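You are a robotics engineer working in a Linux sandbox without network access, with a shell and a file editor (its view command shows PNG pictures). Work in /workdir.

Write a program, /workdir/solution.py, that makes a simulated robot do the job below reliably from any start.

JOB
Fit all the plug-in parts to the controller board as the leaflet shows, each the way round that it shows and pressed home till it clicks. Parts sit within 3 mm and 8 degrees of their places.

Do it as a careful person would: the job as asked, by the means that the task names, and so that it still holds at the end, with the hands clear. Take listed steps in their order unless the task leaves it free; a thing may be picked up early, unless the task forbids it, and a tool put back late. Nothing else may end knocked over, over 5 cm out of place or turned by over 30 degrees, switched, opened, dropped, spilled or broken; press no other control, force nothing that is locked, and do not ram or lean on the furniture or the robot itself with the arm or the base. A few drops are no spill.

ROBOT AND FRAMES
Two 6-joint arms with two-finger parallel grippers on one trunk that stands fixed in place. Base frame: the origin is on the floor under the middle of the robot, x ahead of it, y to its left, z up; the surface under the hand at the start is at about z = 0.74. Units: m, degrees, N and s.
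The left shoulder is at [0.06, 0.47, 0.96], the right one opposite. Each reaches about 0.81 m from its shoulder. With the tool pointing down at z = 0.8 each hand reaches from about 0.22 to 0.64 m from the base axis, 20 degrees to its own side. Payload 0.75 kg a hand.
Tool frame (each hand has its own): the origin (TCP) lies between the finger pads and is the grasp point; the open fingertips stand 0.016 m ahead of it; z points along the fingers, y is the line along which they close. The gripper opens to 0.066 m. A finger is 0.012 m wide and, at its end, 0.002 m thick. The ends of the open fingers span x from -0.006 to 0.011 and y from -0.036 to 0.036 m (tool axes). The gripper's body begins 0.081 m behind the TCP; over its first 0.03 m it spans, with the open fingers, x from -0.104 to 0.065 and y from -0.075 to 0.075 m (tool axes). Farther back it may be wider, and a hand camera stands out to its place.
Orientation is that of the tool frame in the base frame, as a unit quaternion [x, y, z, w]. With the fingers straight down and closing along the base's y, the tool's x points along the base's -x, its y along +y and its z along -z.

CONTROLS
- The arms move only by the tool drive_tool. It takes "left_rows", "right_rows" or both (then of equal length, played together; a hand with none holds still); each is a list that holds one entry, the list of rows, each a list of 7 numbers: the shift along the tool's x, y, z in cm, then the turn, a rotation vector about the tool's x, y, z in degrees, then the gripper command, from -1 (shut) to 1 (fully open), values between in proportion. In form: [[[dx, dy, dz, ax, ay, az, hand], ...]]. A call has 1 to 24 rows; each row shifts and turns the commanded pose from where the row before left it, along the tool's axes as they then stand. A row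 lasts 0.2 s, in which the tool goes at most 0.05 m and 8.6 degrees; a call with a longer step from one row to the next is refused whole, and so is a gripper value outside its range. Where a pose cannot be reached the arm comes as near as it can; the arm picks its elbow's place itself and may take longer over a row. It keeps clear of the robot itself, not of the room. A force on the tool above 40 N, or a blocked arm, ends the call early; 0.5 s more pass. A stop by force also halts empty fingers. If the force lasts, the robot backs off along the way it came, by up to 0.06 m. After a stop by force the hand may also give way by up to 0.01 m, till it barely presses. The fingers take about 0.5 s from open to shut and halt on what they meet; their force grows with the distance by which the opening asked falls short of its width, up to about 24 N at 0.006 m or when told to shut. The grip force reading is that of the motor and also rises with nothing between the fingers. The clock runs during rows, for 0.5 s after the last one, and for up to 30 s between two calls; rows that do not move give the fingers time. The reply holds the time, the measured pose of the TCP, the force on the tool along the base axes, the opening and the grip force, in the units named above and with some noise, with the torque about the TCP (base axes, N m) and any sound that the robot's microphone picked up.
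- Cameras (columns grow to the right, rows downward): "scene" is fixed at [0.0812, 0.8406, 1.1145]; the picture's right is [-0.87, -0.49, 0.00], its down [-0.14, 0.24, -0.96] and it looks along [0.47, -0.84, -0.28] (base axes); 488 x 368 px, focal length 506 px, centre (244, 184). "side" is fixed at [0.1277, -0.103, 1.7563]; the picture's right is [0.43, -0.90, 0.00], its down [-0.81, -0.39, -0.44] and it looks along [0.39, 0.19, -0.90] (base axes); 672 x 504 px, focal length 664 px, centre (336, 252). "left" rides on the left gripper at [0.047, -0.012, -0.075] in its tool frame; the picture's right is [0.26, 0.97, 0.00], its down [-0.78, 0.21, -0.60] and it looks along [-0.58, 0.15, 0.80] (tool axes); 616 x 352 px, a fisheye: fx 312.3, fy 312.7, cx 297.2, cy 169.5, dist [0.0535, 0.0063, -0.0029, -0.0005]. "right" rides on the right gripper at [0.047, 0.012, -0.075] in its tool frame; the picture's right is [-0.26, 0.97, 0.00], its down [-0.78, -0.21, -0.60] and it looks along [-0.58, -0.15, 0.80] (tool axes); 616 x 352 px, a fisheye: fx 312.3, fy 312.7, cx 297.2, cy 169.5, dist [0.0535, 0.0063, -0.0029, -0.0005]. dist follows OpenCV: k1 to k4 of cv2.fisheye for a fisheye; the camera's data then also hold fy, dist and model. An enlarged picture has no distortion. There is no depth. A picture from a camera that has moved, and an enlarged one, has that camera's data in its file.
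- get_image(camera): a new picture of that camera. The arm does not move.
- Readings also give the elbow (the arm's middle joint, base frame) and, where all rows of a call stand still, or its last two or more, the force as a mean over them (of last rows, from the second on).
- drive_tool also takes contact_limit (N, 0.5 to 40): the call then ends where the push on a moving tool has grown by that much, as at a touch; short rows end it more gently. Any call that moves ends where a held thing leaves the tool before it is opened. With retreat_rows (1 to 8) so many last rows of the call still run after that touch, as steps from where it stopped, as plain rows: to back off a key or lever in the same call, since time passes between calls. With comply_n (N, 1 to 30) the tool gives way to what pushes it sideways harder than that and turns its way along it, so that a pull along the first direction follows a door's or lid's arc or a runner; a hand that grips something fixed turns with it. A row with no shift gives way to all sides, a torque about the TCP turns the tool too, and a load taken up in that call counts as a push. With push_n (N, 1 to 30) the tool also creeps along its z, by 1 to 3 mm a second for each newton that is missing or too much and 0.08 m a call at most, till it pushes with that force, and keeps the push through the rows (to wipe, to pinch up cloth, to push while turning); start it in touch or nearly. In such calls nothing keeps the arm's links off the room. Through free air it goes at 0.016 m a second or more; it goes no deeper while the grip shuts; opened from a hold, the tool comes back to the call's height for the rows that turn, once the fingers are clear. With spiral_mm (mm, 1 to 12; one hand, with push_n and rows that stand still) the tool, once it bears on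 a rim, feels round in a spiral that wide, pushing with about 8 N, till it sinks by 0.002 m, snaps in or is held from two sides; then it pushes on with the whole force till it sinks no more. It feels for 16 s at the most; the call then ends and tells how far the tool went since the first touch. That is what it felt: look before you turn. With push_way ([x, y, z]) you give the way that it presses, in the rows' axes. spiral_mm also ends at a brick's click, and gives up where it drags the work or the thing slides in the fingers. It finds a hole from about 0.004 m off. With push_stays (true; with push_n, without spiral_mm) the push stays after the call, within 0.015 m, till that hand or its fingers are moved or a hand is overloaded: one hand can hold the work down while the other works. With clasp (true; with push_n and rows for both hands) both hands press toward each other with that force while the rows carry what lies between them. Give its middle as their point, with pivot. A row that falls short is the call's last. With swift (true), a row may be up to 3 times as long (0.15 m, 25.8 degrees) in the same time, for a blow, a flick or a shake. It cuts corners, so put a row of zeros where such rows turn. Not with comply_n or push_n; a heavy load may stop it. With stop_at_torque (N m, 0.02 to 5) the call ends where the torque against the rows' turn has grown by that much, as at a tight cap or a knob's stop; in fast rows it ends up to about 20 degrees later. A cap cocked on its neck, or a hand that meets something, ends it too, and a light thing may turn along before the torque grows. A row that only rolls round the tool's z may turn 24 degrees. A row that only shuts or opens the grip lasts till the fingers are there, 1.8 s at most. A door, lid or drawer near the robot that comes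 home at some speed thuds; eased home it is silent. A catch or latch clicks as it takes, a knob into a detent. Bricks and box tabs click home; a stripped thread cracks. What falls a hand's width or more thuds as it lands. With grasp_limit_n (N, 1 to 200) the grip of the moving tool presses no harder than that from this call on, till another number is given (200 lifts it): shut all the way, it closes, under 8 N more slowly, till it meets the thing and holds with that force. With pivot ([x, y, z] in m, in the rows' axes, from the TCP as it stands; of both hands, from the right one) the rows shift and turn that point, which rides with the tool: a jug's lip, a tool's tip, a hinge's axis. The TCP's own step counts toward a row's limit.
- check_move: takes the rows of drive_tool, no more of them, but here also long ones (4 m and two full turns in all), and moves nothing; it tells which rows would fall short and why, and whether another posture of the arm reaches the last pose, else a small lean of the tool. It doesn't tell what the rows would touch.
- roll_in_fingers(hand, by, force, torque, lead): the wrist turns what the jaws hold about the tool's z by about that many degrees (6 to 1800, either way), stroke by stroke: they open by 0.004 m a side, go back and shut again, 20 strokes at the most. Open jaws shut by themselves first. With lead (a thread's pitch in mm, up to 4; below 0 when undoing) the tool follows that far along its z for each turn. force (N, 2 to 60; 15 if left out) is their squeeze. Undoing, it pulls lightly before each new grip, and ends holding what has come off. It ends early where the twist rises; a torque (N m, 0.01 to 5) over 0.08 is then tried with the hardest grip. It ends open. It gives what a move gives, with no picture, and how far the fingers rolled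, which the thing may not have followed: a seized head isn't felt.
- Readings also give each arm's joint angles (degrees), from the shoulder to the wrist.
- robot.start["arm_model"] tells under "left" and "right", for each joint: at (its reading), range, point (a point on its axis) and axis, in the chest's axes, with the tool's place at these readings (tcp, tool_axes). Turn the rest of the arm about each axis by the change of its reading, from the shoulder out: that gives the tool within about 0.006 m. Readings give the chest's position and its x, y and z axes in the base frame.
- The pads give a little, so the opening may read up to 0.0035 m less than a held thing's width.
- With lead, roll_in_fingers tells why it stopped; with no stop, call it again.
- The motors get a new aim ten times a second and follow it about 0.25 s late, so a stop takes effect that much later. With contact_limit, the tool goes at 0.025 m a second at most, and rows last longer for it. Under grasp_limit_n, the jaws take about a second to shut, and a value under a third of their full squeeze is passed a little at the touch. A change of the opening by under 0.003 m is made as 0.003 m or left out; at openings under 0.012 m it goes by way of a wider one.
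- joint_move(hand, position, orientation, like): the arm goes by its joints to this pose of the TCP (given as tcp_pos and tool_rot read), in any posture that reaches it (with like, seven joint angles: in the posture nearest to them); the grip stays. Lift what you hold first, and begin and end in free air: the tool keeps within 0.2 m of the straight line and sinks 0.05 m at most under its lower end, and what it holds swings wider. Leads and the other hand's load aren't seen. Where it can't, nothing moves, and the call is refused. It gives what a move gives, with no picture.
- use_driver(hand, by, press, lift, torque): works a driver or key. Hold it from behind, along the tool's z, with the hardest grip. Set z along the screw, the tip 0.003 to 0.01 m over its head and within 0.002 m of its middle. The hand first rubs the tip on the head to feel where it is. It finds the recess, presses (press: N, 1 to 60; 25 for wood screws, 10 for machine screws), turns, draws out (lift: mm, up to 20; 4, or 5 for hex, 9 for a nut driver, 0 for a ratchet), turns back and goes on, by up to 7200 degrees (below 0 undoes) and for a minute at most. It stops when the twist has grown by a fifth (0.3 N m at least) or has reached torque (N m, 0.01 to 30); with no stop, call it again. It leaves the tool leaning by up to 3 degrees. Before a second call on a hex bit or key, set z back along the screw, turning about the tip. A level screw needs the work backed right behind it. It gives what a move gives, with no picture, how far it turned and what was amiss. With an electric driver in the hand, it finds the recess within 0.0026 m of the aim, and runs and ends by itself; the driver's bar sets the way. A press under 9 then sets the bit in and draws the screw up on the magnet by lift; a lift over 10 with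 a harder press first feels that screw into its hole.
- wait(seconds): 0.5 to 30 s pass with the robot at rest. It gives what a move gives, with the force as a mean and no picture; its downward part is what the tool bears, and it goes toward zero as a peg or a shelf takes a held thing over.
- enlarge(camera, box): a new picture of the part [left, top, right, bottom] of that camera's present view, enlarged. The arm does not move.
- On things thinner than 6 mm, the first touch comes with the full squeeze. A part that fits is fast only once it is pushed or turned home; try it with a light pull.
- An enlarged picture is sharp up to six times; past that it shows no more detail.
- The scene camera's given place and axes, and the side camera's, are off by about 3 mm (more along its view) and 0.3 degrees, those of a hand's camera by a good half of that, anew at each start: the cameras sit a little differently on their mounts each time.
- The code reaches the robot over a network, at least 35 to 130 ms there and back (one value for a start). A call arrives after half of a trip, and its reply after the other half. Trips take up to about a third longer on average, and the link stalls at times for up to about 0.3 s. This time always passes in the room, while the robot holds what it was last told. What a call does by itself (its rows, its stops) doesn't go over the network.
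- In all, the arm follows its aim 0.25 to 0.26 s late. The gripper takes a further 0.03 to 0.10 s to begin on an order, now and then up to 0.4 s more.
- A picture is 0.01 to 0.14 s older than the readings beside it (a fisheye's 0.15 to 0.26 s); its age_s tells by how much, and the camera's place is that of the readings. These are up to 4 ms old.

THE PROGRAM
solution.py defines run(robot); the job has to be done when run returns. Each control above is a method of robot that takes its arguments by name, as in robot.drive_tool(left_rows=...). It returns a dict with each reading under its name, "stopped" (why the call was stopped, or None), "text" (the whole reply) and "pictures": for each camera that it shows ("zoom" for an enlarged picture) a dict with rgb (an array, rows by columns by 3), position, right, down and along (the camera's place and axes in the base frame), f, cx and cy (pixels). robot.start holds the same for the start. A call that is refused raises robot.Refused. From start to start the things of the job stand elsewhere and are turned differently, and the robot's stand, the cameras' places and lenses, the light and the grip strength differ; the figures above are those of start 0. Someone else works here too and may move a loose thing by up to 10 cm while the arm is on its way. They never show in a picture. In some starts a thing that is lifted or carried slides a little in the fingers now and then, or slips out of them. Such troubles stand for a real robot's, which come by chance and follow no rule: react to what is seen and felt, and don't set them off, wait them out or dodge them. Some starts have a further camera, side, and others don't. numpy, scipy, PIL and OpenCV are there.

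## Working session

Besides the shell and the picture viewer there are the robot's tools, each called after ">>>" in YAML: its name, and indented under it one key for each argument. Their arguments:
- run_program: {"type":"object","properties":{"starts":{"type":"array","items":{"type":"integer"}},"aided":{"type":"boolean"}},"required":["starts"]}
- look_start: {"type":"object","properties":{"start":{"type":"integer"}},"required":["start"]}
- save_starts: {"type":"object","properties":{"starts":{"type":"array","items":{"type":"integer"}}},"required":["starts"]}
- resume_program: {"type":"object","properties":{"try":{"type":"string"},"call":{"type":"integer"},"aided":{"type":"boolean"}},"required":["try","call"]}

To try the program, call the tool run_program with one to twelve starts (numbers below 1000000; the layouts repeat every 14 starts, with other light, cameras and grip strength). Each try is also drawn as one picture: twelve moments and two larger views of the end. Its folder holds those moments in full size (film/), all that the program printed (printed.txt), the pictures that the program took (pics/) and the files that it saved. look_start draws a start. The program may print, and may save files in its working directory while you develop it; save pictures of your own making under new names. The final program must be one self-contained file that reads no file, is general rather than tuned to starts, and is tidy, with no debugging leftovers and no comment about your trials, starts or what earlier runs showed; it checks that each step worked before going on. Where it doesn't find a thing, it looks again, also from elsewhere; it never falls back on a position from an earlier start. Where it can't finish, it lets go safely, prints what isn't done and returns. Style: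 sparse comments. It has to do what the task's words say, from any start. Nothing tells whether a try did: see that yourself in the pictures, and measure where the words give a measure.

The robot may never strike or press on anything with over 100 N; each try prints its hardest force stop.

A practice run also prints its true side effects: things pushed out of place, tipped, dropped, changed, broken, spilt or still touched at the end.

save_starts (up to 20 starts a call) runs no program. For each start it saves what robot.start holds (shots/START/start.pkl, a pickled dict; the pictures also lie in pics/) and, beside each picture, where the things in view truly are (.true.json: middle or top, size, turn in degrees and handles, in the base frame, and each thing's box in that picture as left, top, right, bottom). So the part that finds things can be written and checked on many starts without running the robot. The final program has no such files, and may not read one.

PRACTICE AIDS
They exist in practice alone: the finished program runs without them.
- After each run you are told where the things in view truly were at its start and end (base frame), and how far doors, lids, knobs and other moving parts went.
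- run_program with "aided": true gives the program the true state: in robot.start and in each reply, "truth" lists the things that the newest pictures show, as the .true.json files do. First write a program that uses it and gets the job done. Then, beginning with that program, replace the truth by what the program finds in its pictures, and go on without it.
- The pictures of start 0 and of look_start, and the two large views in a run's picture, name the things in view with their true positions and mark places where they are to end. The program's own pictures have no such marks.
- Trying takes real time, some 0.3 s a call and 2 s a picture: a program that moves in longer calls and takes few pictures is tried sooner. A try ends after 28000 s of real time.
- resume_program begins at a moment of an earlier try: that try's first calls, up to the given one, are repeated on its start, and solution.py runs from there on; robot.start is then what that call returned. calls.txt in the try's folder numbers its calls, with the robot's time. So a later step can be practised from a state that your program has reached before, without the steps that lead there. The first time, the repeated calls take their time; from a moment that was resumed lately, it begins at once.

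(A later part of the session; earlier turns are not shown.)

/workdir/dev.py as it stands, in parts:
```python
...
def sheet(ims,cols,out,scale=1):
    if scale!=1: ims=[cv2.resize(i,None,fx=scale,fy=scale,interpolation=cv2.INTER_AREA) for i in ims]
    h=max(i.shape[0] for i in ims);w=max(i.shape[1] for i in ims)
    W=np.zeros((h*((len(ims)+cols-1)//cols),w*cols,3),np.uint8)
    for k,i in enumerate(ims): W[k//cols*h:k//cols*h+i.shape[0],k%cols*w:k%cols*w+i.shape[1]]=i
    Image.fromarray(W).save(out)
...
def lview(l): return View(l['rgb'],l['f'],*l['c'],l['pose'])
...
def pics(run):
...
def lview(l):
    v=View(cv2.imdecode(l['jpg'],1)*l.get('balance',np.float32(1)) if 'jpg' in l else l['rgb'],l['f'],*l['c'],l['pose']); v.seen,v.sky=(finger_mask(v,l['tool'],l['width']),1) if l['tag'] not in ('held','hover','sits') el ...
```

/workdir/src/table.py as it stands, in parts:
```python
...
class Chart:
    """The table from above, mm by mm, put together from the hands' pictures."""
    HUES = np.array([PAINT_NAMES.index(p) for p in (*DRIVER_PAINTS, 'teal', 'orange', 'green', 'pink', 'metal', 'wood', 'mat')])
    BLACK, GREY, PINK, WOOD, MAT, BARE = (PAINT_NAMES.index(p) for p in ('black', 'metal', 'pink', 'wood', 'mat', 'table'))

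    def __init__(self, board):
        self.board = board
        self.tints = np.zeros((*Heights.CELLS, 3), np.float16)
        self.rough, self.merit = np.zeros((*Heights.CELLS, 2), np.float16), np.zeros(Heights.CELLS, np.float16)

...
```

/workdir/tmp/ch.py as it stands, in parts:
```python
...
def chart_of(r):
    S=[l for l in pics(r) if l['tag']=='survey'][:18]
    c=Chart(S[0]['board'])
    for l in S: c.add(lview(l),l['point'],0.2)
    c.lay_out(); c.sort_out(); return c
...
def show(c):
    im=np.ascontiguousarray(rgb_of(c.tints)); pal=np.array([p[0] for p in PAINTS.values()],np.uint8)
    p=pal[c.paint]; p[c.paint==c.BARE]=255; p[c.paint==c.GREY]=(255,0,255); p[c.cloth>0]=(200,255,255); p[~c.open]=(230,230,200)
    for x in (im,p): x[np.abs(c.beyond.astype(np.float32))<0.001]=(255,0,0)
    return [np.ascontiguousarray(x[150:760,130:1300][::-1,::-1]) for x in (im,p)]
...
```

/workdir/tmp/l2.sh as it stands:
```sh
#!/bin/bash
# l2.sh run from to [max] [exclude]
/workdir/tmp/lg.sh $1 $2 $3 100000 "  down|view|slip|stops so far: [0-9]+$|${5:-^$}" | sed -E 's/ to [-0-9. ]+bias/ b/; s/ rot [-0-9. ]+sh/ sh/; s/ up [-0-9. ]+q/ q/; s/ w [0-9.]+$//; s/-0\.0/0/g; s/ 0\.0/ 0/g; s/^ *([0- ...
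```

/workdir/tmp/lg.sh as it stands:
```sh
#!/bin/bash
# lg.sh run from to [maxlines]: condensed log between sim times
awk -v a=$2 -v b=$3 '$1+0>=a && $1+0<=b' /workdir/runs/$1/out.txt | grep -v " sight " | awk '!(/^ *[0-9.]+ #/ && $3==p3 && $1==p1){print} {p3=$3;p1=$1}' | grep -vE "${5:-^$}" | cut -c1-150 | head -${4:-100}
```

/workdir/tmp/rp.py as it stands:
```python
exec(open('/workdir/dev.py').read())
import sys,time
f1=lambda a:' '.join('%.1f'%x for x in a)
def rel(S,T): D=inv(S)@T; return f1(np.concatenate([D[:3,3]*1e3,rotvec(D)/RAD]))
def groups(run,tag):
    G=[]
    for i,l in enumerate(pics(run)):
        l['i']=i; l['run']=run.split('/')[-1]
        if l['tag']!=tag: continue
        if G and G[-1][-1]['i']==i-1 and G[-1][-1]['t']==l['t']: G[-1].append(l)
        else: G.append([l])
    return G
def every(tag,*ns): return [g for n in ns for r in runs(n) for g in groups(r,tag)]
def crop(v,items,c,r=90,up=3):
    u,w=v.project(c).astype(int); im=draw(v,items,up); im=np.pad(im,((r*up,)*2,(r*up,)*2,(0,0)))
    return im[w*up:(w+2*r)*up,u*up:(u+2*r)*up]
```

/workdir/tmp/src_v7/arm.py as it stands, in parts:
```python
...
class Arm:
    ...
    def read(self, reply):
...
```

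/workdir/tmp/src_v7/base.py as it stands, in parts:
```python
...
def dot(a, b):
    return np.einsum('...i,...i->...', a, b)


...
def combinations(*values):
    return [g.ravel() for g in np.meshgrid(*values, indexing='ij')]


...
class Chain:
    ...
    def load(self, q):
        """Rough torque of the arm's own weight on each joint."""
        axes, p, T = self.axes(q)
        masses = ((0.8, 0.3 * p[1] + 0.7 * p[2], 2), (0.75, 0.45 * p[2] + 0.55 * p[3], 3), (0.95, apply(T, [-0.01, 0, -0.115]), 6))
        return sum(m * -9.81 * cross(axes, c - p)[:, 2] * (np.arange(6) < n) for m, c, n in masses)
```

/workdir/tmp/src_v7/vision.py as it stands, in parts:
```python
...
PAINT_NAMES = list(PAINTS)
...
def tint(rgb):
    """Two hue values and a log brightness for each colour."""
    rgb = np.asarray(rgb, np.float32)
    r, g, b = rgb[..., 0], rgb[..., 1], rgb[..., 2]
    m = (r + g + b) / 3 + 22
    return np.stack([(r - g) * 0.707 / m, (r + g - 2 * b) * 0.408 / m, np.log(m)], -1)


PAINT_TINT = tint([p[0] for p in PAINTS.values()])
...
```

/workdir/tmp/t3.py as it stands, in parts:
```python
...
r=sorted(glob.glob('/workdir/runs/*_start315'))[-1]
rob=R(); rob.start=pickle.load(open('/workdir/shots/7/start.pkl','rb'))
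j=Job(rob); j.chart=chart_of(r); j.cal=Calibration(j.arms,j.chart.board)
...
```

```bash
cd /workdir && tmp/l2.sh 033_start320 1580 2130 80 "survey|gone"; echo; tmp/l2.sh 033_start313 2025 2320 60 "survey|gone"
```

```text
1581 RESULT 7 heat sink done clicked True fail 0 regrip 0 pokes 0 sim 96 wall 324
1581 ===== processor cpu 164.88 MB 277
1581 spot processor 521.0 -173.0 759.0 False 0.62 0.11 09 09 08 07
1599 #167 part right processor 0.63 0.99 639 0
1599 pick left inf right inf
1599 pick left inf right inf
1599 pick left inf right 6.2
1599 pick left inf right 7.7
1599 grasp right 23.00 tilt 3.29 in part 4.00 q 34.3 52.4 61.8 -1.1 62.6 6.3
1612 #170 hover right 0.61 0.98 0 -0.1 0.1 0 0.2 0.1
1616 settled 0.88 0.7 -0.3 0.2 -0.1 0.4 -0.1
1618 grip 23.00 22.30
1622 #171 held right 0.57 0.91 136 -0.3 0 0.4 0.3 1.0 -0.3
1622 direct right inf
1622 stop 6.16 across 15.50
1627 #172 held right 0.66 1.05 170 0.1 -0.1 0 -0.1 0.2 -0.3
1631 down 4.1 -1.9 2.2 -0.5 -0.8 0
1635 spot processor 351.6 4.0 749.4 True 0.11 09 09 08 07 04
1656 #173 part right processor 0.52 0.88 512 0
1656 pick left 3.7 right inf
1656 pick left 5.2 right inf
1656 pick left 3.7 right 6.2
1656 grasp left 23.00 tilt 44.45 in part 44.00 q 44.2 40.5 105.8 91.1 30.0 51.4
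1675 #176 hover left 0.54 0.94 0.4 -0.4 -0.1 0.1 -0.1 0.3
1680 settled 0.91 -0.7 0.5 -0.2 -0.1 0.1 0.2
1682 grip 23.00 22.30
1685 #177 held left 0.62 1.02 162 0.6 -0.2 1.3 1.6 -3.4 0.7
1685 direct left 3.48
1699 insert left tilt 48.20 q 52.5 64.3 47.6 -51.9 48.0 -100.8
1709 #178 held left 0.42 0.69 174 -0.9 0.1 -1.4 -1.1 2.8 0.1
1719 step 7 b -0.7 0 miss 0.3 -0.1 5.6 F 1.2 -1.8 4.0 sh 63.3
1721 step 11 b -0.9 0 miss -1.1 -0.8 0.9 F 1.7 -0.6 7.2 sh 63.9
1722 step 15 b -0.4 0.3 miss -0.9 -0.7 0.5 F -8.8 0.2 15.5 sh 64.9
1726 #180 held left 0.44 0.68 151 -1.8 0.1 5.1 0.1 12.1 -0.9
1726 after False -0.3 0.1 5.8 0 12.2 -0.7
1752 #182 examine left 0.54 0.85 0.3 0.4 7.3 1.8 -16.5 0.2
1752 pick left 5.6 right inf
1752 pick left 7.1 right inf
1752 pick left 5.6 right inf
1752 pick left 7.1 right inf
1752 grasp left 23.00 tilt 39.56 in part 56.00 q 49.8 64.6 38.6 -35.7 53.3 65.5
1766 #185 hover left 0.36 0.61 -0.1 0.2 0.3 -0.1 0.2 0
1773 settled 3.30 2.5 1.1 1.6 -0.4 0.3 0
1773 SETBACK the fingers did not get to it
1786 #186 check right 0.64 0 0.3 0 0.1 0.1 0
1786 spot processor 593.2 6.4 791.2 True 0.11 09 09 08 07 04
1804 #187 part left processor 0.50 0.81 466 0
1804 pick left 4.3 right inf
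1804 pick left 5.8 right inf
1804 grasp left 23.00 tilt 43.76 in part 44.00 q 48.1 56.1 59.4 -42.8 33.2 62.4
1818 #190 hover left 0.40 0.72 -0.3 0.2 0.5 -0.2 0 -0.1
1826 settled 1.58 -1.4 0.6 0 -0.2 -0.2 0.1
1828 grip 23.00 22.30
1831 #191 held left 0.51 0.76 61 0.2 -0.1 -0.3 -1.3 -0.1 0.1
1831 direct left 2.06
1833 insert left tilt 44.11 q 50.9 63.7 45.1 -44.4 48.0 73.9
1848 #192 held left 0.44 0.67 131 0 -0.3 -0.2 -0.7 -0.1 0
1857 step 7 b -0.6 0 miss 0 0.2 3.8 F 0.6 -0.1 4.9 sh 63.8
1858 step 11 b -0.4 0 miss -0.6 0 0.4 F -1.7 0.4 9.2 sh 64.6
1859 step 15 b -0.2 0 miss -0.5 0.1 0.3 F -4.9 0.1 13.9 sh 65.1
1863 #194 held left 0.41 0.67 134 -1.4 0 5.2 -0.1 12.2 0.5
1863 after False -0.8 -0.1 5.6 -0.7 12.6 0.4
1870 #196 held left 0.44 0.68 138 -0.2 0 -0.3 0.1 0 -0.3
1873 direct left inf
1873 stop 6.50 across 12.25
1873 TIGHT right -12.57 least 5.27
1894 #198 held left 0.58 0.93 100 0.2 0.1 0.1 0.4 -0.3 0.2
1898 down -1.4 -2.1 1.2 -0.5 0.5 0.1
1903 spot processor 352.5 -1.6 748.7 True 0.11 09 09 08 07 04
1920 #199 part right processor 0.63 0.99 622 0
1920 pick left 4.2 right inf
1920 pick left 5.7 right inf
1920 grasp left 23.00 tilt 44.54 in part 44.00 q 44.4 41.1 104.3 89.3 30.4 52.8
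1935 #202 hover left 0.56 0.96 -0.5 -0.4 0.3 0 0 0.3
1941 settled 0.76 -0.7 0.1 -0.4 0.3 -0.1 0.1
1943 grip 23.00 22.30
1947 #203 held left 0.63 1.03 165 0.4 -0.2 1.5 1.6 -3.4 0.4
1947 direct left 2.23
1950 !! left thud stopped in row 8 (left hand): the held thing left the tool; the commanded pose is now the measured one
1950 SETBACK the left arm was stopped

2027 RESULT 15 plug done clicked True fail 0 regrip 0 pokes 1 sim 118 wall 160
2027 ===== plug cpu 193.87 MB 296
2027 spot plug 432.0 349.0 759.0 False 0.73 0.16 04
2043 #191 part left plug 0.71 1.13 410 0
2043 pick left 2.7 right inf
2043 grasp left 22.00 tilt 37.82 in part 52.00 q 22.1 22.4 143.4 -171.5 24.0 -3.3
2056 #194 hover left 0.62 1.04 -0.6 0.1 0.8 0.1 0 0
2064 settled 3.54 2.2 0.6 2.3 -0.1 1.7 0
2064 SETBACK the fingers did not get to it
2076 spot plug 431.6 349.7 759.4 True 0.76 0.16 04
2088 #195 part left plug 0.65 1.07 394 0
2088 pick left 3.1 right inf
2088 grasp left 22.00 tilt 37.80 in part 52.00 q 22.2 22.1 143.6 -171.0 23.9 -3.8
2101 #198 hover left 0.64 1.06 -0.6 0.1 0.7 0.1 0 0
2109 settled 7.64 6.7 -0.5 1.6 -0.1 3.0 -0.2
2109 SETBACK the fingers did not get to it
2121 spot plug 431.7 349.6 759.1 True 0.77 0.16 04
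2133 #199 part left plug 0.66 1.07 397 0
2133 pick left 4.0 right inf
2133 pick left 5.5 right inf
2133 grasp left 22.00 tilt 37.79 in part 52.00 q 22.3 21.7 143.8 -170.6 23.7 -4.0
2147 #202 hover left 0.66 1.08 -0.2 0.1 0.5 0.1 0 0
2154 settled 5.92 4.6 0.2 2.8 -0.2 2.3 0.2
2154 SETBACK the fingers did not get to it
2166 spot plug 431.5 349.6 759.3 True 0.77 0.16 04
2178 #203 part left plug 0.60 1.02 362 0
2178 pick left 3.5 right inf
2178 grasp left 22.00 tilt 37.63 in part 52.00 q 22.3 21.3 144.0 -170.8 23.3 -3.9
2191 #206 hover left 0.66 1.08 -0.4 0.1 0.5 0.1 0 0
2199 settled 7.93 7.0 -0.4 1.7 -0.1 2.9 0
2199 SETBACK the fingers did not get to it
2211 spot plug 431.4 349.8 759.2 True 0.76 0.16 04
2223 #207 part left plug 0.65 1.06 390 0
2223 pick left 5.8 right inf
2223 pick left 7.3 right inf
2223 pick left 5.8 right inf
2223 grasp left 22.00 tilt 37.86 in part 52.00 q 22.3 21.1 144.3 -170.9 23.6 -3.8
2242 #210 hover left 0.66 1.08 0.3 -0.1 0.7 -0.1 0 0
2250 settled 8.17 7.1 -0.7 2.0 -0.2 2.8 0.2
2250 SETBACK the fingers did not get to it
2261 spot plug 431.5 349.6 759.2 True 0.76 0.16 04
2273 #211 part left plug 0.62 1.04 376 0
2273 pick left 6.1 right inf
2273 pick left 7.6 right inf
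2273 pick left 6.1 right inf
2273 grasp left 22.00 tilt 37.99 in part 52.00 q 22.7 20.9 144.5 -169.5 23.8 -4.5
2291 RESYNC left 9.03 2.40 22.9 8.5 146.1 -160.9 13.4 -13.4
2294 #214 hover left 0.68 1.10 -0.4 0 0.7 0.1 0.1 -0.1
2303 settled 6.57 6.0 0.3 0.3 -0.2 1.9 0.1
2303 SETBACK the fingers did not get to it
2315 RESULT 16 plug FAILED the fingers did not get to it clicked False fail 6 regrip 0 pokes 0 sim 287 wall 288
2315 ===== knob cpu 230.29 MB 296
2315 spot knob 600.0 -256.0 759.0 False 0.90 0.13 09 08 06
```

```bash
cd /workdir && grep -h TEXT runs/033*/out.txt | sed -E 's/^ *[0-9.]+ TEXT (left|right) //; s/[0-9]+(\.[0-9]+)?/N/g' | cut -c1-220 | sort | uniq -c | sort -rn | head -20; echo; awk '$1>=2043 && $1<=2112' runs/033_start313/out.txt | grep -E "TEXT|RESYNC|settled" | cut -c1-330; echo;  awk '$1>=1026 && $1<=1160' runs/033_start318/out.txt | grep -E "TEXT|RESYNC|settled" | cut -c1-330; python3 -c "
import pickle
s=pickle.load(open('shots/0/start.pkl','rb')); print(s['arm_model']['left']['range'])"
```

```text
      1 stops so far: N, the hardest at N N

2064.3 settled 3.54 2.2 0.6 2.3 -0.1 1.7 0.0
2109.3 settled 7.64 6.7 -0.5 1.6 -0.1 3.0 -0.2

1040.5 RESYNC left 12.44 2.26 41.7 18.9 125.2 105.5 40.1 135.7
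1065.3 RESYNC left 9.99 1.76 40.8 18.1 115.0 74.8 37.8 23.3
1078.0 settled 7.44 -5.8 3.9 -1.2 -0.2 -1.7 -1.4
1115.0 settled 5.14 4.7 0.1 -0.7 -0.9 1.4 -1.5
[[-175.0, 175.0], [-104.0, 70.0], [0.0, 0.0], [2.0, 178.0], [-175.0, 175.0], [-105.0, 126.0], [-175.0, 175.0]]
```

```bash
cd /workdir && grep -B6 "other hand did not get" runs/033*/out.txt | grep -E "settled|TEXT|RESYNC|offer" | sed 's/runs.033_start//; s/.out.txt//' | cut -c1-200; echo; grep -B4 "fingers did not get" runs/033*/out.txt | grep -E "settled|TEXT|RESYNC|grasp" | sed 's/runs.033_start//; s/.out.txt//' | cut -c1-200; grep RESYNC runs/033*/out.txt | sed 's/runs.033_start//; s/.out.txt//'
```

```text
308-2263.3 offer 1.10 0.0 -0.0 0.0 -0.0 -0.0 -0.0
308-2270.8 settled 4.14 -2.4 -3.2 -0.3 0.5 0.2 -0.2
313-1201.3 offer 1.21 -0.0 0.0 -0.0 0.0 0.0 -0.0
313-1208.3 settled 3.81 -1.4 2.4 2.7 0.4 -0.2 0.0
316-1559.7 offer 1.26 -0.3 0.0 -0.1 -0.0 -0.0 0.0
316-1567.3 settled 5.22 4.2 -0.2 -2.9 -0.7 0.5 -1.1
318-1065.3 RESYNC left 9.99 1.76 40.8 18.1 115.0 74.8 37.8 23.3
318-1070.1 offer 1.12 -0.1 -0.1 0.0 -0.0 0.1 0.0
318-1078.0 settled 7.44 -5.8 3.9 -1.2 -0.2 -1.7 -1.4
318-1107.3 offer 0.83 0.1 -0.0 0.1 0.0 -0.1 -0.0
318-1115.0 settled 5.14 4.7 0.1 -0.7 -0.9 1.4 -1.5
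326-2373.2 offer 1.18 0.3 -0.0 0.1 0.0 0.0 0.0
326-2380.6 settled 5.72 -3.9 3.4 -2.2 -0.7 -0.4 -0.5
333-2834.8 offer 1.35 0.2 -0.0 0.1 -0.0 0.0 0.0
333-2842.4 settled 7.76 2.1 3.1 -6.6 -1.3 -0.2 -0.3

308- 716.0 grasp left 23.00 tilt 27.99 in part 28.00 up 0.0 -0.0 1.0 q 40.1 51.3 68.9 -28.6 70.6 -60.5
308- 734.1 settled 3.90 -0.8 -1.6 3.5 0.2 0.0 0.2
310- 676.8 grasp left 14.00 tilt 19.97 in part 20.00 up -0.0 0.0 1.0 q 5.8 57.6 53.9 15.5 53.3 135.1
310- 695.1 settled 3.75 -2.0 2.2 2.3 -0.0 0.1 -0.2
313-2043.0 grasp left 22.00 tilt 37.82 in part 52.00 up -0.0 -1.0 0.0 q 22.1 22.4 143.4 -171.5 24.0 -3.3
313-2064.3 settled 3.54 2.2 0.6 2.3 -0.1 1.7 0.0
313-2088.1 grasp left 22.00 tilt 37.80 in part 52.00 up -0.0 -1.0 0.0 q 22.2 22.1 143.6 -171.0 23.9 -3.8
313-2109.3 settled 7.64 6.7 -0.5 1.6 -0.1 3.0 -0.2
313-2133.1 grasp left 22.00 tilt 37.79 in part 52.00 up -0.0 -1.0 0.0 q 22.3 21.7 143.8 -170.6 23.7 -4.0
313-2154.9 settled 5.92 4.6 0.2 2.8 -0.2 2.3 0.2
313-2178.7 grasp left 22.00 tilt 37.63 in part 52.00 up -0.0 -1.0 0.0 q 22.3 21.3 144.0 -170.8 23.3 -3.9
313-2199.2 settled 7.93 7.0 -0.4 1.7 -0.1 2.9 0.0
313-2223.1 grasp left 22.00 tilt 37.86 in part 52.00 up 0.0 1.0 0.0 q 22.3 21.1 144.3 -170.9 23.6 -3.8
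313-2250.0 settled 8.17 7.1 -0.7 2.0 -0.2 2.8 0.2
313-2273.7 grasp left 22.00 tilt 37.99 in part 52.00 up -0.0 -1.0 0.0 q 22.7 20.9 144.5 -169.5 23.8 -4.5
313-2291.3 RESYNC left 9.03 2.40 22.9 8.5 146.1 -160.9 13.4 -13.4
313-2303.3 settled 6.57 6.0 0.3 0.3 -0.2 1.9 0.1
316- 884.8 grasp left 14.00 tilt 23.77 in part 24.00 up 0.0 0.0 1.0 q 34.6 37.5 95.6 -27.6 30.7 57.9
316- 901.9 settled 3.20 2.4 1.6 1.3 -0.2 -0.0 0.6
318-2439.7 grasp right 22.00 tilt 41.56 in part 48.00 up -0.0 -1.0 0.0 q 5.2 45.1 89.3 40.7 70.1 -135.7
318-2465.7 settled 3.53 -0.2 -3.0 -1.7 0.3 0.1 0.0
320-1752.5 grasp left 23.00 tilt 39.56 in part 56.00 up 0.3 0.0 1.0 q 49.8 64.6 38.6 -35.7 53.3 65.5
320-1773.8 settled 3.30 2.5 1.1 1.6 -0.4 0.3 0.0
320-2090.2 grasp left 56.09 tilt 57.81 in part 60.00 up 0.3 0.0 1.0 q 29.7 64.4 50.7 68.9 41.6 -75.6
320-2111.3 settled 4.71 4.6 0.1 0.8 -0.2 0.3 -0.4
320-2569.0 grasp right 22.00 tilt 29.44 in part 120.00 up 0.0 1.0 -0.0 q 20.3 58.9 54.7 32.5 61.4 92.4
320-2599.5 settled 3.99 -0.7 -3.1 2.4 0.1 -0.0 -0.5
326- 982.8 grasp left 23.00 tilt 20.12 in part 20.00 up 0.0 -0.0 1.0 q 18.5 58.8 50.8 16.4 56.4 127.1
326-1003.6 settled 7.41 -4.5 2.7 4.9 -0.8 -0.8 -0.2
326-2275.9 grasp right 22.00 tilt 17.91 in part 108.00 up -0.0 1.0 -0.0 q 32.2 48.3 72.2 13.9 45.2 135.2
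326-2303.2 settled 3.26 -3.0 -0.7 0.6 -0.1 -0.3 -0.0
308:1232.1 RESYNC left 16.68 1.41 44.5 48.0 58.2 -18.6 57.0 -129.9
311:2034.5 RESYNC left 10.59 1.17 33.7 54.3 59.0 70.7 30.2 154.0
313:2291.3 RESYNC left 9.03 2.40 22.9 8.5 146.1 -160.9 13.4 -13.4
313:2369.3 RESYNC left 9.62 1.06 29.3 46.4 71.7 60.1 43.7 -131.0
316: 100.8 RESYNC left 10.07 0.91 13.7 40.3 59.4 -29.4 71.0 -84.8
318:1040.5 RESYNC left 12.44 2.26 41.7 18.9 125.2 105.5 40.1 135.7
318:1065.3 RESYNC left 9.99 1.76 40.8 18.1 115.0 74.8 37.8 23.3
320:2028.7 RESYNC left 9.06 1.15 51.7 60.9 43.8 -43.6 52.8 -110.4
326:2403.8 RESYNC right 9.64 2.20 38.5 51.5 92.2 102.4 78.3 95.0
333:2096.3 RESYNC right 14.28 1.06 47.1 56.5 43.6 -19.0 63.1 -128.9
```

```bash
cd /workdir && tmp/l2.sh 033_start321 130 600 50 "survey"; python3 tmp/ch.py 321 333
```

```text
160 shift -36.0 -6.0 0 693.47 free -3.0 -3.0 0 713.90 now 716.12
182 #19 part left knob 0.57 0.85 27 15
182 shift -36.0 -6.0 0 693.47 free -3.0 -3.0 0 713.90 now 716.12
210 #22 part right heat sink 0.30 0.45 69 0
210 shift -36.0 -6.0 0 693.47 free -3.0 -3.0 0 713.90 now 716.12
210 SETBACK something lies in the way
226 shift -36.0 -6.0 0 693.47 free -3.0 -3.0 0 713.90 now 716.12
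226 SETBACK something lies in the way
229 shift -36.0 -6.0 0 693.47 free -3.0 -3.0 0 713.90 now 716.12
229 ===== red driver cpu 26.50 MB 289
229 spot red driver 447.0 -241.0 759.0 False 0.38 0.12 0.10 06 05
241 #25 part right red driver 0.19 0.43 16 246
257 spot red driver 684.0 -184.0 747.0 False 0.12 0.10 07 06
276 #29 part right red driver 0.12 0.30 -30 0
283 spot red driver 693.0 -279.0 747.0 False 0.10 08 06
286 #33 gone right red driver
290 spot red driver 518.0 -129.0 759.0 False 08 06 02
305 #35 part right red driver 09 0.16 -44 0
311 spot red driver 590.0 -310.0 759.0 False 06 02
325 #39 part right red driver 0.12 0.29 -41 0
330 spot red driver 691.0 -281.0 747.0 False 04
344 #43 part right red driver 0.10 0.29 -30 0
348 spot red driver 525.0 -128.0 759.0 False 04
363 #47 part right red driver 0.10 0.30 -20 0
368 SURVEY
444 #69 strays left red driver
455 #70 strays right red driver
455 spot red driver 447.0 -240.0 759.0 False 0.38 0.12 09 06 04
466 #71 part right red driver 0.23 0.46 16 183
482 spot red driver 683.0 -181.0 747.0 False 0.12 09 07 05
495 #75 part right red driver 0.13 0.39 0 11
513 spot red driver 692.0 -279.0 747.0 False 0.10 07 05
525 #79 part right red driver 0.13 0.37 -9 0
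532 spot red driver 526.0 -129.0 759.0 False 08
546 #83 part right red driver 08 08 -17 0
552 SETBACK dev: not found
561 RESULT 0 red driver FAILED dev: not found clicked False fail 6 regrip 0 pokes 0 sim 332 wall 346
561 ===== purple driver cpu 94.88 MB 289
561 spot purple driver 509.0 -130.0 759.0 False 06 04
574 #87 part right purple driver 00 00 0 0
581 spot purple driver 689.0 -283.0 747.0 False 04
586 #91 gone right purple driver
589 spot purple driver 690.0 -283.0 747.0 False 02
321 542.9 -161.2 752.0 0.5 138.8 182.4 167.8 -225.0 295.0
    heat sink 1.00(734,196) 0.97(747,163) 0.96(726,172) 0.94(711,152) 0.92(589,-290) 0.85(415,-37) 0.84(415,-3) 0.76(707,205) 0.51(392,-174)
    regulator 0.79(587,-300) 0.77(737,197) 0.74(744,169)
    knob 0.78(694,-279) 0.50(591,-311) 0.21(749,180)
    yellow driver 0.21(683,-183) 0.09(693,-279)
333 546.3 37.5 752.0 1.3 139.1 369.4 178.1 -235.0 225.0
    heat sink 0.90(504,316) 0.89(547,-259) 0.87(664,173) 0.84(511,218) 0.69(684,416) 0.46(405,-122) 0.45(716,-174) 0.37(715,-39) 0.34(484,-270)
    regulator 0.76(549,-265) 0.69(524,-306) 0.59(504,312)
    knob 0.81(525,-307) 0.41(558,-269) 0.19(616,-95)
    yellow driver 0.53(604,167) 0.22(620,-78)
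```

View /workdir/tmp/a.png

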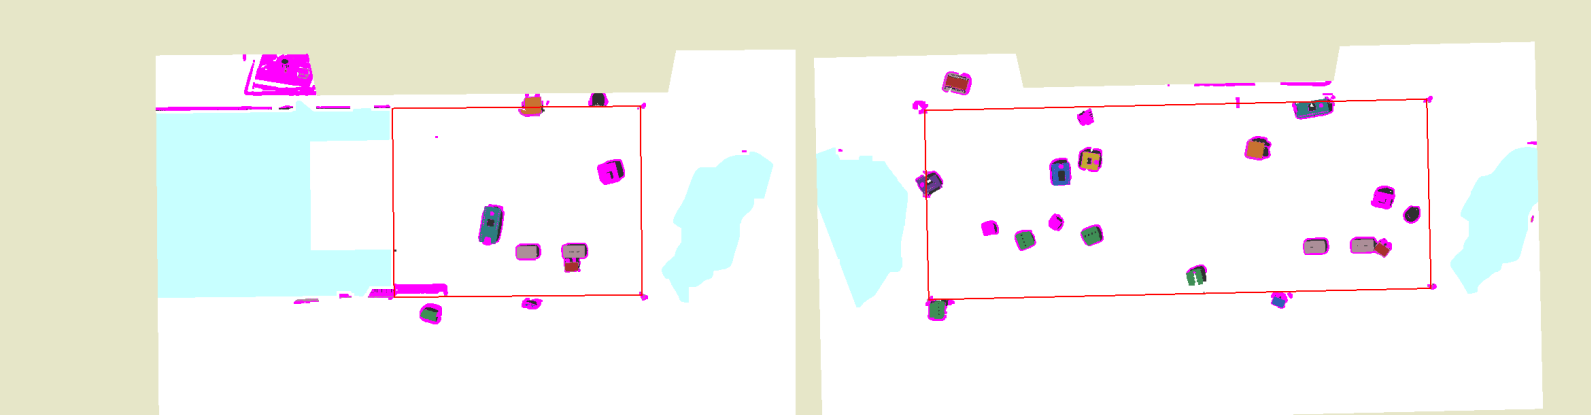

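```bash
cd /workdir && cat > tmp/c1.py <<'EOF'
exec(open('/workdir/tmp/ch.py').read().split("if __name__")[0])
r=sorted(glob.glob('/workdir/runs/*_start'+sys.argv[1]))[-1]
c=chart_of(r)
S=[l for l in pics(r) if l['tag']=='survey'][:18]
for l in S:
    v=lview(l); print(l['arm'], f1(l['point']*1e3), v.cast, np.median(v.rgb.reshape(-1,3),0))
im=show(c)[0]
cv2.imwrite('/workdir/tmp/a.png',im[...,::-1])
EOF
python3 tmp/c1.py 321; cat dev.py | head -60; cat tmp/rp.py
```

```text
left 660.0 420.0 752.0 [1. 1. 1.] [ 78. 108. 131.]
left 490.0 420.0 752.0 [1. 1. 1.] [ 64. 103. 124.]
left 320.0 420.0 752.0 [1. 1. 1.] [152. 169. 177.]
left 320.0 260.0 752.0 [1. 1. 1.] [155. 172. 180.]
left 490.0 260.0 752.0 [1. 1. 1.] [ 73. 106. 131.]
left 660.0 260.0 752.0 [1. 1. 1.] [ 73. 105. 129.]
left 660.0 100.0 752.0 [1. 1. 1.] [56. 82. 86.]
left 490.0 100.0 752.0 [1. 1. 1.] [ 59.  87. 104.]
left 320.0 100.0 752.0 [1. 1. 1.] [128. 143. 150.]
right 320.0 -60.0 752.0 [1.007  1.     1.0077] [153.7812 153.7812 149.1562]
right 490.0 -60.0 752.0 [1.0064 1.     1.0121] [ 79.6304 106.1739 117.0326]
right 660.0 -60.0 752.0 [1.0081 1.     0.9999] [80.0481 98.1923 94.9904]
right 660.0 -220.0 752.0 [1.0021 1.     0.9941] [ 84.8208 108.9057 122.5189]
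right 490.0 -220.0 752.0 [1.0051 1.     1.0011] [ 83.5143 108.8857 122.6286]
right 320.0 -220.0 752.0 [1.007  1.     0.9985] [153.7812 153.7812 148.    ]
right 320.0 -380.0 752.0 [0.9946 1.     1.0022] [152.2566 151.2743 144.3982]
right 490.0 -380.0 752.0 [1.0086 1.     0.9965] [102.7778 113.0556 122.3056]
right 660.0 -380.0 752.0 [1.0007 1.     1.0044] [140.9217 138.0261 129.3391]
exec(open('/workdir/src/base.py').read())
import json, pickle, glob
from PIL import Image
np.set_printoptions(precision=4,suppress=True,linewidth=200)
def loadpic(f):
    p={k:(np.array(v) if isinstance(v,list) else v) for k,v in json.load(open(f[:-4]+'.json')).items()}
    p['rgb']=np.array(Image.open(f).convert('RGB')); return p
def camT(p):
    R=np.stack([p['right'],p['down'],p['along']],1); u,_,v=np.linalg.svd(R)
    return frame(u@v,p['position'])
def proj(p,pts,T=None):
    c=apply(inv(camT(p) if T is None else T),pts)
    return np.stack([p['cx']+p['f']*c[...,0]/c[...,2],p['cy']+p['f']*c[...,1]/c[...,2]],-1)
def back(p,uv,z,T=None):
    T=camT(p) if T is None else T; uv=np.array(uv,float)
    d=np.stack([(uv[...,0]-p['cx'])/p['f'],(uv[...,1]-p['cy'])/p['f'],np.ones(uv.shape[:-1])],-1)@T[:3,:3].T
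    return T[:3,3]+d*((z-T[2,3])/d[...,2])[...,None]
def tri(obs):
    A=np.zeros((3,3));b=np.zeros(3)
    for p,uv in obs:
        T=camT(p); d=unit(T[:3,:3]@[(uv[0]-p['cx'])/p['f'],(uv[1]-p['cy'])/p['f'],1]); M=np.eye(3)-np.outer(d,d); A+=M;b+=M@T[:3,3]
    return np.linalg.solve(A,b)
def lastrun(): return sorted(glob.glob('/workdir/runs/*'))[-1]
exec(open('/workdir/src/vision.py').read())
def mkview(p,gain=1): return View(p['rgb']*np.asarray(gain,np.float32),p['f'],p['cx']-.5,p['cy']-.5,camT(p))
def draw(view,items,up=1):
    im=np.clip(view.rgb,0,255).astype(np.uint8).copy()
    if up!=1: im=cv2.resize(im,None,fx=up,fy=up,interpolation=cv2.INTER_CUBIC)
    for sh,T,*c in items:
        o=sh.outline(apply(inv(T),view.pose[:3,3]),0.0004 if sh.size.max()<.1 else .0007)
        for u,v in (view.project(apply(T,o['pts']))+.5)*up:
            if 0<=u<im.shape[1] and 0<=v<im.shape[0]: im[int(v),int(u)]=c[0] if c else (255,255,0)
    return im
def sheet(ims,cols,out,scale=1):
    if scale!=1: ims=[cv2.resize(i,None,fx=scale,fy=scale,interpolation=cv2.INTER_AREA) for i in ims]
    h=max(i.shape[0] for i in ims);w=max(i.shape[1] for i in ims)
    W=np.zeros((h*((len(ims)+cols-1)//cols),w*cols,3),np.uint8)
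    for k,i in enumerate(ims): W[k//cols*h:k//cols*h+i.shape[0],k%cols*w:k%cols*w+i.shape[1]]=i
    Image.fromarray(W).save(out)
def label(im,t): cv2.putText(im,t,(3,14),0,0.45,(0,0,0),3); cv2.putText(im,t,(3,14),0,0.45,(255,255,255),1); return im
for _f in ('models','search','hand','arm','plan'): exec(open('/workdir/src/%s.py'%_f).read())
def lview(l): return View(l['rgb'],l['f'],*l['c'],l['pose'])
def loadlog(run=None): return pickle.load(open((run or lastrun())+'/log.pkl','rb'))
exec(open('/workdir/src/table.py').read())
def runs(n=None):
    R=sorted(glob.glob('/workdir/runs/*')); n=n or R[-1].split('/')[-1][:3]
    return [r for r in R if r.split('/')[-1].startswith(str(n).zfill(3))]
def rd(run):
    if not run.startswith('/'): run=glob.glob('/workdir/runs/'+run)[0]
    f=open(run+'/log.pk','rb'); L=[]
    try:
        while 1: L.append(pickle.load(f))
    except EOFError: return L
def pics(run):
    P=[l for l in rd(run) if l['kind']=='pic']
    if P and 'balanced' not in P[0]:
        for arm in ('left','right'):
            b=np.float32([.97,1,1.05])
            for l in [l for l in P if l['arm']==arm and l['tag']=='survey' and .4<l['point'][0]<.55][:3]*2:
                g=exposure(cv2.imdecode(l['jpg'],1)*b); b=b*(g/g[1])**.5
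exec(open('/workdir/dev.py').read())
import sys,time
f1=lambda a:' '.join('%.1f'%x for x in a)
def rel(S,T): D=inv(S)@T; return f1(np.concatenate([D[:3,3]*1e3,rotvec(D)/RAD]))
def groups(run,tag):
    G=[]
    for i,l in enumerate(pics(run)):
        l['i']=i; l['run']=run.split('/')[-1]
        if l['tag']!=tag: continue
        if G and G[-1][-1]['i']==i-1 and G[-1][-1]['t']==l['t']: G[-1].append(l)
        else: G.append([l])
    return G
def every(tag,*ns): return [g for n in ns for r in runs(n) for g in groups(r,tag)]
def crop(v,items,c,r=90,up=3):
    u,w=v.project(c).astype(int); im=draw(v,items,up); im=np.pad(im,((r*up,)*2,(r*up,)*2,(0,0)))
    return im[w*up:(w+2*r)*up,u*up:(u+2*r)*up]
```

View /workdir/tmp/a.png

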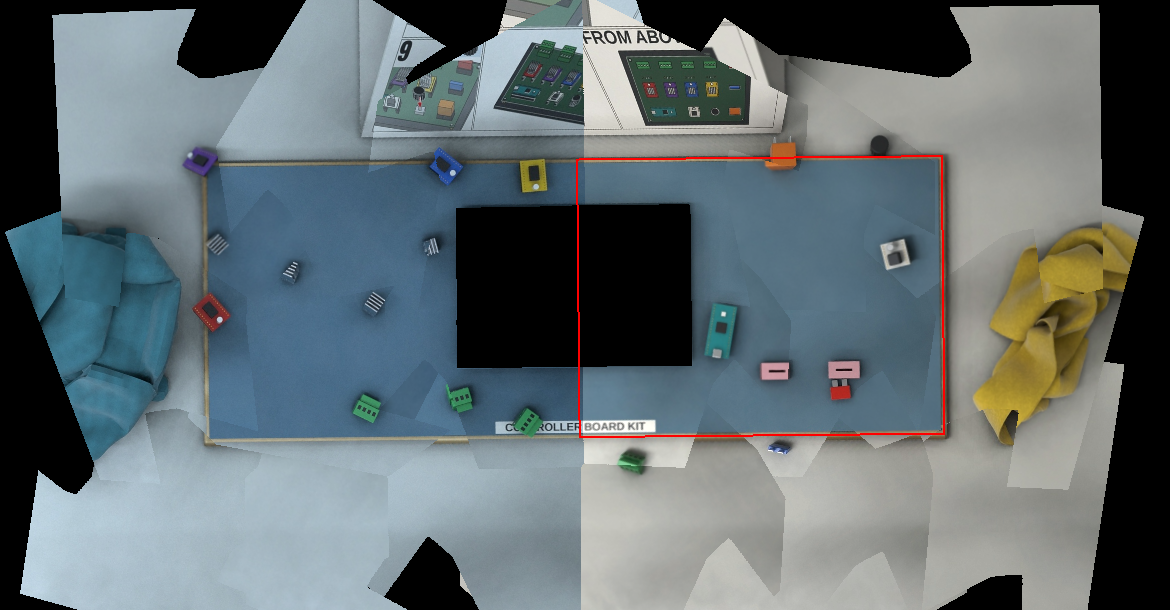

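```bash
cd /workdir && cat > tmp/c2.py <<'EOF'
exec(open('/workdir/dev.py').read())
def white_balance(rgb):
    some = np.float32(rgb[::6, ::6].reshape(-1, 3))
    some = some[some[:, 1] > 60]
    red, blue = combinations(*[np.exp(np.linspace(-0.24, 0.24, 25))] * 2)
    gains = np.stack([red, red / red, blue], 1).astype(np.float32)
    hues = tint(some * gains[:, None])[..., :2]
    out=[]
    for name in ('mat','table'):
        d = hues - PAINT_TINT[PAINT_NAMES.index(name), :2]
        out.append(np.exp(-dot(d, d) / 0.035 ** 2).mean(1))
    s=np.sqrt(out[0])+np.sqrt(out[1]); i=s.argmax()
    return gains[i], out[0][i], out[1][i]
import os,sys
for s in sorted(os.listdir('/workdir/shots'),key=int):
    st=pickle.load(open('/workdir/shots/%s/start.pkl'%s,'rb'))
    print(s, *['%s %s %.2f %.2f'%(a,*white_balance(st['pictures'][a]['rgb'])) for a in ('left','right')])
EOF
python3 tmp/c2.py | sed 's/  */ /g' | cut -c1-110; ls runs/033_start321/pics | head -3
```

```text
0 left [0.9418 1. 1.0833] 0.20 0.42 right [0.9802 1. 1.0833] 0.16 0.56
1 left [0.9802 1. 1.0618] 0.19 0.52 right [0.9608 1. 1.0408] 0.17 0.53
2 left [0.9231 1. 1.0618] 0.20 0.49 right [0.9418 1. 1.0618] 0.13 0.60
3 left [0.9608 1. 1.0618] 0.14 0.54 right [0.9802 1. 1.0408] 0.12 0.62
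4 left [0.9608 1. 1.0408] 0.23 0.49 right [0.9802 1. 1.0202] 0.17 0.53
5 left [1.0202 1. 1. ] 0.16 0.49 right [1. 1. 1.] 0.29 0.40
6 left [0.9802 1. 1.0618] 0.16 0.45 right [1. 1. 1.1052] 0.16 0.53
7 left [1.0202 1. 1. ] 0.17 0.50 right [0.9608 1. 1.0408] 0.22 0.52
8 left [1.0408 1. 1. ] 0.20 0.48 right [1.0408 1. 1. ] 0.11 0.62
9 left [0.9802 1. 1. ] 0.17 0.55 right [1.0202 1. 0.9802] 0.16 0.53
10 left [1.0202 1. 1. ] 0.22 0.42 right [1.0618 1. 0.9608] 0.16 0.52
11 left [1. 1. 1.0618] 0.27 0.44 right [0.9608 1. 1.0618] 0.19 0.51
12 left [0.9608 1. 1.0202] 0.15 0.53 right [0.9418 1. 1.0408] 0.15 0.51
13 left [0.9802 1. 1.0833] 0.23 0.41 right [1. 1. 1.0618] 0.20 0.53
14 left [1.0202 1. 1.0408] 0.19 0.38 right [0.9608 1. 1.0408] 0.18 0.55
15 left [1. 1. 1.] 0.17 0.43 right [1. 1. 1.0202] 0.17 0.52
16 left [0.9608 1. 1.0408] 0.19 0.47 right [1. 1. 1.0202] 0.18 0.50
17 left [0.9048 1. 1.0833] 0.25 0.46 right [1.0202 1. 1.0408] 0.18 0.57
18 left [0.9802 1. 1.0833] 0.20 0.43 right [0.9608 1. 1.1275] 0.18 0.50
19 left [1. 1. 1.0408] 0.15 0.48 right [1. 1. 1.0408] 0.15 0.55
20 left [0.9418 1. 1.1735] 0.15 0.54 right [0.9802 1. 1.0833] 0.16 0.54
21 left [1.0202 1. 1.0202] 0.20 0.40 right [1. 1. 1.0408] 0.20 0.55
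22 left [0.9802 1. 1. ] 0.20 0.38 right [0.9802 1. 1.0202] 0.18 0.46
23 left [1. 1. 1.] 0.19 0.40 right [1.0202 1. 1.0202] 0.16 0.52
24 left [1.0202 1. 0.9418] 0.19 0.45 right [1.0202 1. 0.9802] 0.19 0.52
25 left [1.0202 1. 1.0202] 0.22 0.50 right [1.0202 1. 1.0202] 0.17 0.52
26 left [1.0833 1. 1.0202] 0.16 0.48 right [0.9418 1. 1.0833] 0.15 0.56
27 left [1. 1. 1.] 0.21 0.43 right [0.9418 1. 1.0618] 0.19 0.54
100 left [0.9802 1. 0.9802] 0.21 0.45 right [0.9802 1. 1.0202] 0.18 0.57
101 left [0.9802 1. 1.0408] 0.15 0.40 right [1. 1. 1.0202] 0.18 0.52
102 left [0.9608 1. 1.1275] 0.02 0.38 right [0.9608 1. 1.0618] 0.11 0.63
103 left [1.0408 1. 0.9802] 0.16 0.45 right [1.0618 1. 0.9802] 0.16 0.47
104 left [1. 1. 1.0618] 0.20 0.45 right [1.0202 1. 1.0202] 0.15 0.51
105 left [1.0202 1. 1.0408] 0.15 0.49 right [1. 1. 1.0408] 0.15 0.58
000_left.json
000_left.png
000_right.json
```

>>> save_starts:
  starts: [321,333]

```text
shots/321: start.pkl, pics/000_scene.true.json, pics/000_right.true.json, pics/000_left.true.json, pics/000_side.true.json
shots/333: start.pkl, pics/000_scene.true.json, pics/000_right.true.json, pics/000_left.true.json, pics/000_side.true.json
```

```bash
cd /workdir && python3 tmp/c2.py | sed 's/  */ /g' | tail -2 | cut -c1-110; python3 - <<'EOF'
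exec(open('/workdir/dev.py').read())
ims=[]
for s in ('102','321'):
    st=pickle.load(open('/workdir/shots/%s/start.pkl'%s,'rb'))
    ims+=[st['pictures'][a]['rgb'] for a in ('left','right')]
sheet(ims,2,'/workdir/tmp/a.png',0.7)
EOF
```

```text
321 left [1.0833 1. 0.9802] 0.20 0.43 right [1.0408 1. 1. ] 0.21 0.49
333 left [0.9608 1. 1.0408] 0.16 0.52 right [0.9231 1. 1.0833] 0.20 0.51
```

View /workdir/tmp/a.png

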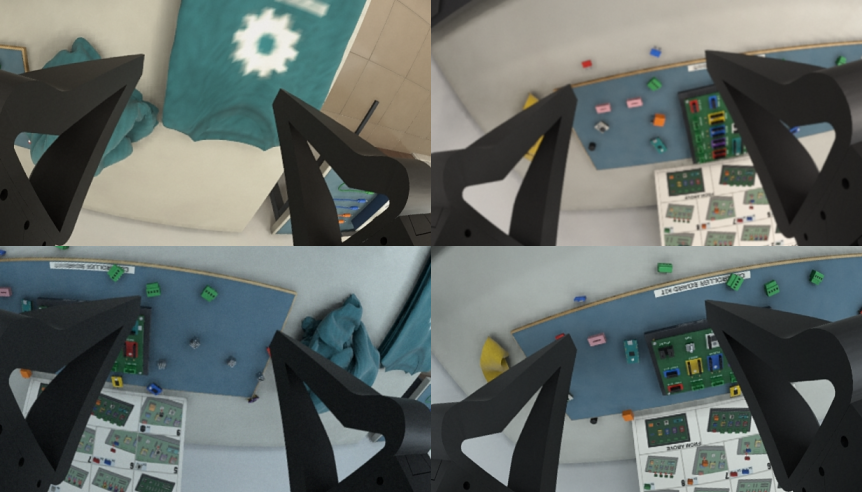

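```bash
cd /workdir && tmp/l2.sh 033_start333 459 930 28 "survey"; echo; tmp/l2.sh 033_start333 2295 3145 100 "survey|step|spot|hover|pick "
```

```text
459 #36 check left 0.71 -11.5 -10.6 -0.1 0 -0.2 0
459 ===== red driver cpu 31.71 MB 293
459 spot red driver 717.0 361.0 747.0 False 0.52 0.37 0.13 0.11 06 05
464 #37 gone left red driver
467 spot red driver 473.0 -263.0 759.0 False 0.37 0.13 0.11 06 05 05
484 #39 part right red driver 0.30 0.55 37 233
503 spot red driver 531.0 -135.0 759.0 False 0.13 0.11 05 05 05 04
519 #43 part right red driver 0.13 0.39 -2 0
526 spot red driver 524.0 -307.0 759.0 False 0.11 06 05 05 04
541 #47 part right red driver 08 0.27 -46 0
547 spot red driver 676.0 -176.0 759.0 False 06 05 05 05 04 04
553 #51 gone right red driver
556 spot red driver 583.0 209.0 759.0 False 05 05 05 04 04
575 #53 part left red driver 0.25 0.36 -7 0
582 spot red driver 607.0 168.0 759.0 False 05 05 04 04
602 #57 part left red driver 0.28 0.47 65 450
619 spot red driver 534.0 -219.0 759.0 False 05 04 04
628 #61 gone right red driver
632 spot red driver 574.0 400.0 759.0 False 04
639 #63 gone left red driver
643 SURVEY
719 #83 strays left red driver
722 #84 strays left red driver
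722 spot red driver 472.0 -261.0 759.0 False 0.38 0.13 0.11 07 05 05
739 #85 part right red driver 0.23 0.50 12 173
756 spot red driver 531.0 -134.0 759.0 False 0.13 0.12 07 05 05 05
769 #89 part right red driver 0.12 0.32 -33 0
777 spot red driver 525.0 -307.0 759.0 False 0.12 07 05 05 05 05

2296 RESULT 10 red fuse done clicked True fail 0 regrip 0 pokes 1 sim 153 wall 239
2296 ===== blue fuse cpu 281.96 MB 296
2312 #249 part right blue fuse 0.70 1.10 226 0
2312 grasp right 19.00 tilt 6.03 in part 84.00 q 49.6 40.9 88.8 -7.5 48.6 -101.9
2332 settled 0.43 0.4 0.2 0 0.1 0.1 -0.1
2335 grip 19.00 17.80
2338 #253 held right 0.43 0.80 33 -0.2 -1.2 1.6 0.8 -0.1 0.6
2338 direct right inf
2338 stop inf across 16.66
2354 #254 held right 0.55 0.93 66 0 1.9 -0.4 2.7 0.2 -0.7
2354 offer 0.97 0.1 0 -0.1 0 0 0
2362 settled 0.92 0 0.8 0.2 -0.5 0 -0.6
2364 grip 5.00 4.00
2375 #256 held left 0.70 1.03 8 0.5 -0.2 -0.1 -0.9 -1.0 0
2375 direct left inf
2375 stop inf across 16.91
2394 #257 held left 0.44 0.79 25 0.4 -0.1 0.6 -1.3 -0.7 -0.4
2394 offer 0.82 0 0 0 0 0 0
2398 settled 0.11 -0.1 0 0 -0.2 -0.1 0
2400 grip 19.00 17.80
2413 #259 held right 0.56 0.86 25 -0.1 0.7 0.2 2.9 0.5 0
2413 direct right inf
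2413 stop inf across 16.16
2431 #260 held right 0.43 0.73 40 1.0 -0.6 0.9 -1.3 0 0.7
2431 offer 1.00 0.4 -0.1 -0.2 -0.1 0 0
2438 settled 0.32 0 -0.2 -0.2 -0.2 0.5 -0.3
2440 grip 5.00 3.70
2452 #262 held left 0.74 1.11 11 0.3 -0.1 0.1 -0.3 -1.3 0
2452 direct left inf
2452 stop inf across 16.97
2458 #263 held left 0.68 1.05 11 0.1 -0.1 0.1 -0.2 -0.8 0
2462 down -1.7 0.5 0.3 -0.1 -0.2 0
2481 #264 part left blue fuse 0.59 0.97 133 0
2481 grasp left 5.00 tilt 0.28 in part 180.00 q 36.2 41.3 84.9 -0.1 54.1 -85.1
2507 settled 0.80 0.4 -0.7 0 0.3 -0.1 0.1
2509 grip 5.00 3.70
2512 #268 held left 0.64 1.03 6 -0.8 0.1 -0.1 0.3 2.4 0.2
2512 direct left inf
2512 stop inf across 17.38
2533 #269 held left 0.45 0.81 18 0.3 0 -1.3 -0.6 -3.1 -0.5
2533 offer 0.88 0 0 0 0 0 0
2539 settled 0.72 -0.7 0.2 0 0 0.1 -0.1
2541 grip 19.00 17.80
2555 #271 held right 0.50 0.74 18 -0.1 -0.6 0.3 0.6 0.2 0
2555 direct right inf
2555 stop inf across 15.79
2568 #272 held right 0.40 0.71 40 0.3 -4.8 3.7 -3.3 0.7 0
2571 direct right inf
2571 stop inf across 16.21
2592 #274 held right 0.49 0.86 59 0.4 2.1 -4.4 -0.6 -2.0 0
2592 offer 0.92 0.8 0 0.3 0.1 0 0
2600 settled 2.30 1.8 1.2 -0.3 -0.2 0.3 -0.5
2602 grip 5.00 3.70
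2613 #276 held left 0.40 0.54 1 -0.4 0 -0.2 0.4 -0.4 -0.1
2613 direct left inf
2613 stop inf across 17.71
2619 #277 held left 0.70 1.08 4 -0.7 0 -0.1 0.3 3.0 -0.1
2623 down -3.6 -2.2 0.9 0.4 0 0
2640 #278 part left blue fuse 0.54 0.90 121 0
2640 grasp left 5.00 tilt 0.14 in part 180.00 q 35.4 40.7 86.0 -0.5 53.4 141.7
2661 settled 0.77 0.7 0.1 0.3 -0.1 -0.1 0.2
2664 grip 5.00 3.70
2667 #282 held left 0.69 1.06 7 -0.7 0.1 -0.1 0.4 1.9 0.2
2667 direct left inf
2667 stop inf across 17.57
2683 #283 held left 0.43 0.78 19 -0.3 0 0 -0.7 -2.7 -0.2
2683 offer 0.83 0 -0.1 0 0 0 0
2687 settled 0.74 0.1 0.3 0.6 -0.2 -0.1 0.3
2689 grip 19.00 17.80
2703 #285 held right 0.46 0.65 13 -0.1 -1.2 0.1 0.4 0.2 0
2703 direct right inf
2703 stop inf across 15.89
2716 #286 held right 0.45 0.75 41 0.6 -1.2 3.1 -0.4 0 -0.5
2716 offer 0.96 0.4 -0.1 -0.2 -0.1 0 0
2722 settled 0.82 0.7 0 -0.1 0 0.3 -0.2
2725 grip 5.00 3.70
2737 #288 held left 0.55 0.87 6 0.5 -0.2 -0.1 -0.7 -1.8 0.1
2737 direct left inf
2737 stop inf across 17.02
2749 #289 held left 0.55 0.95 29 -0.7 0.4 -3.4 1.2 2.8 0
2749 offer 1.12 -0.1 0 0 0 0 0
2755 settled 0.53 0.5 0.1 0.2 0 0.1 0.1
2758 grip 19.00 17.80
2770 #291 held right 0.60 0.97 31 0 -0.3 0.7 0.7 -0.2 -0.1
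2770 direct right inf
2770 stop inf across 16.15
2777 #292 held right 0.67 1.10 38 -0.1 0.5 0.5 0 0.3 0
2781 down -3.3 1.5 -0.2 0.1 0.7 0.3
2798 #293 part right blue fuse 0.72 1.12 229 0
2798 grasp right 19.00 tilt 2.13 in part 92.00 q 43.4 49.0 69.1 2.3 60.6 -75.1
2815 settled 0.51 0 -0.5 0.2 -0.1 0.2 0
2817 grip 19.00 17.80
2821 #297 held right 0.53 0.92 40 0 0.3 0.2 2.9 0.2 -0.1
2821 direct right inf
2821 stop inf across 16.70
2834 #298 held right 0.58 0.95 65 0 0.3 -0.4 -3.8 0.3 0.1
2834 offer 1.35 0.2 0 0.1 0 0 0
2842 settled 7.76 2.1 3.1 -6.6 -1.3 -0.2 -0.3
2842 SETBACK the other hand did not get to it
2854 direct right inf
```

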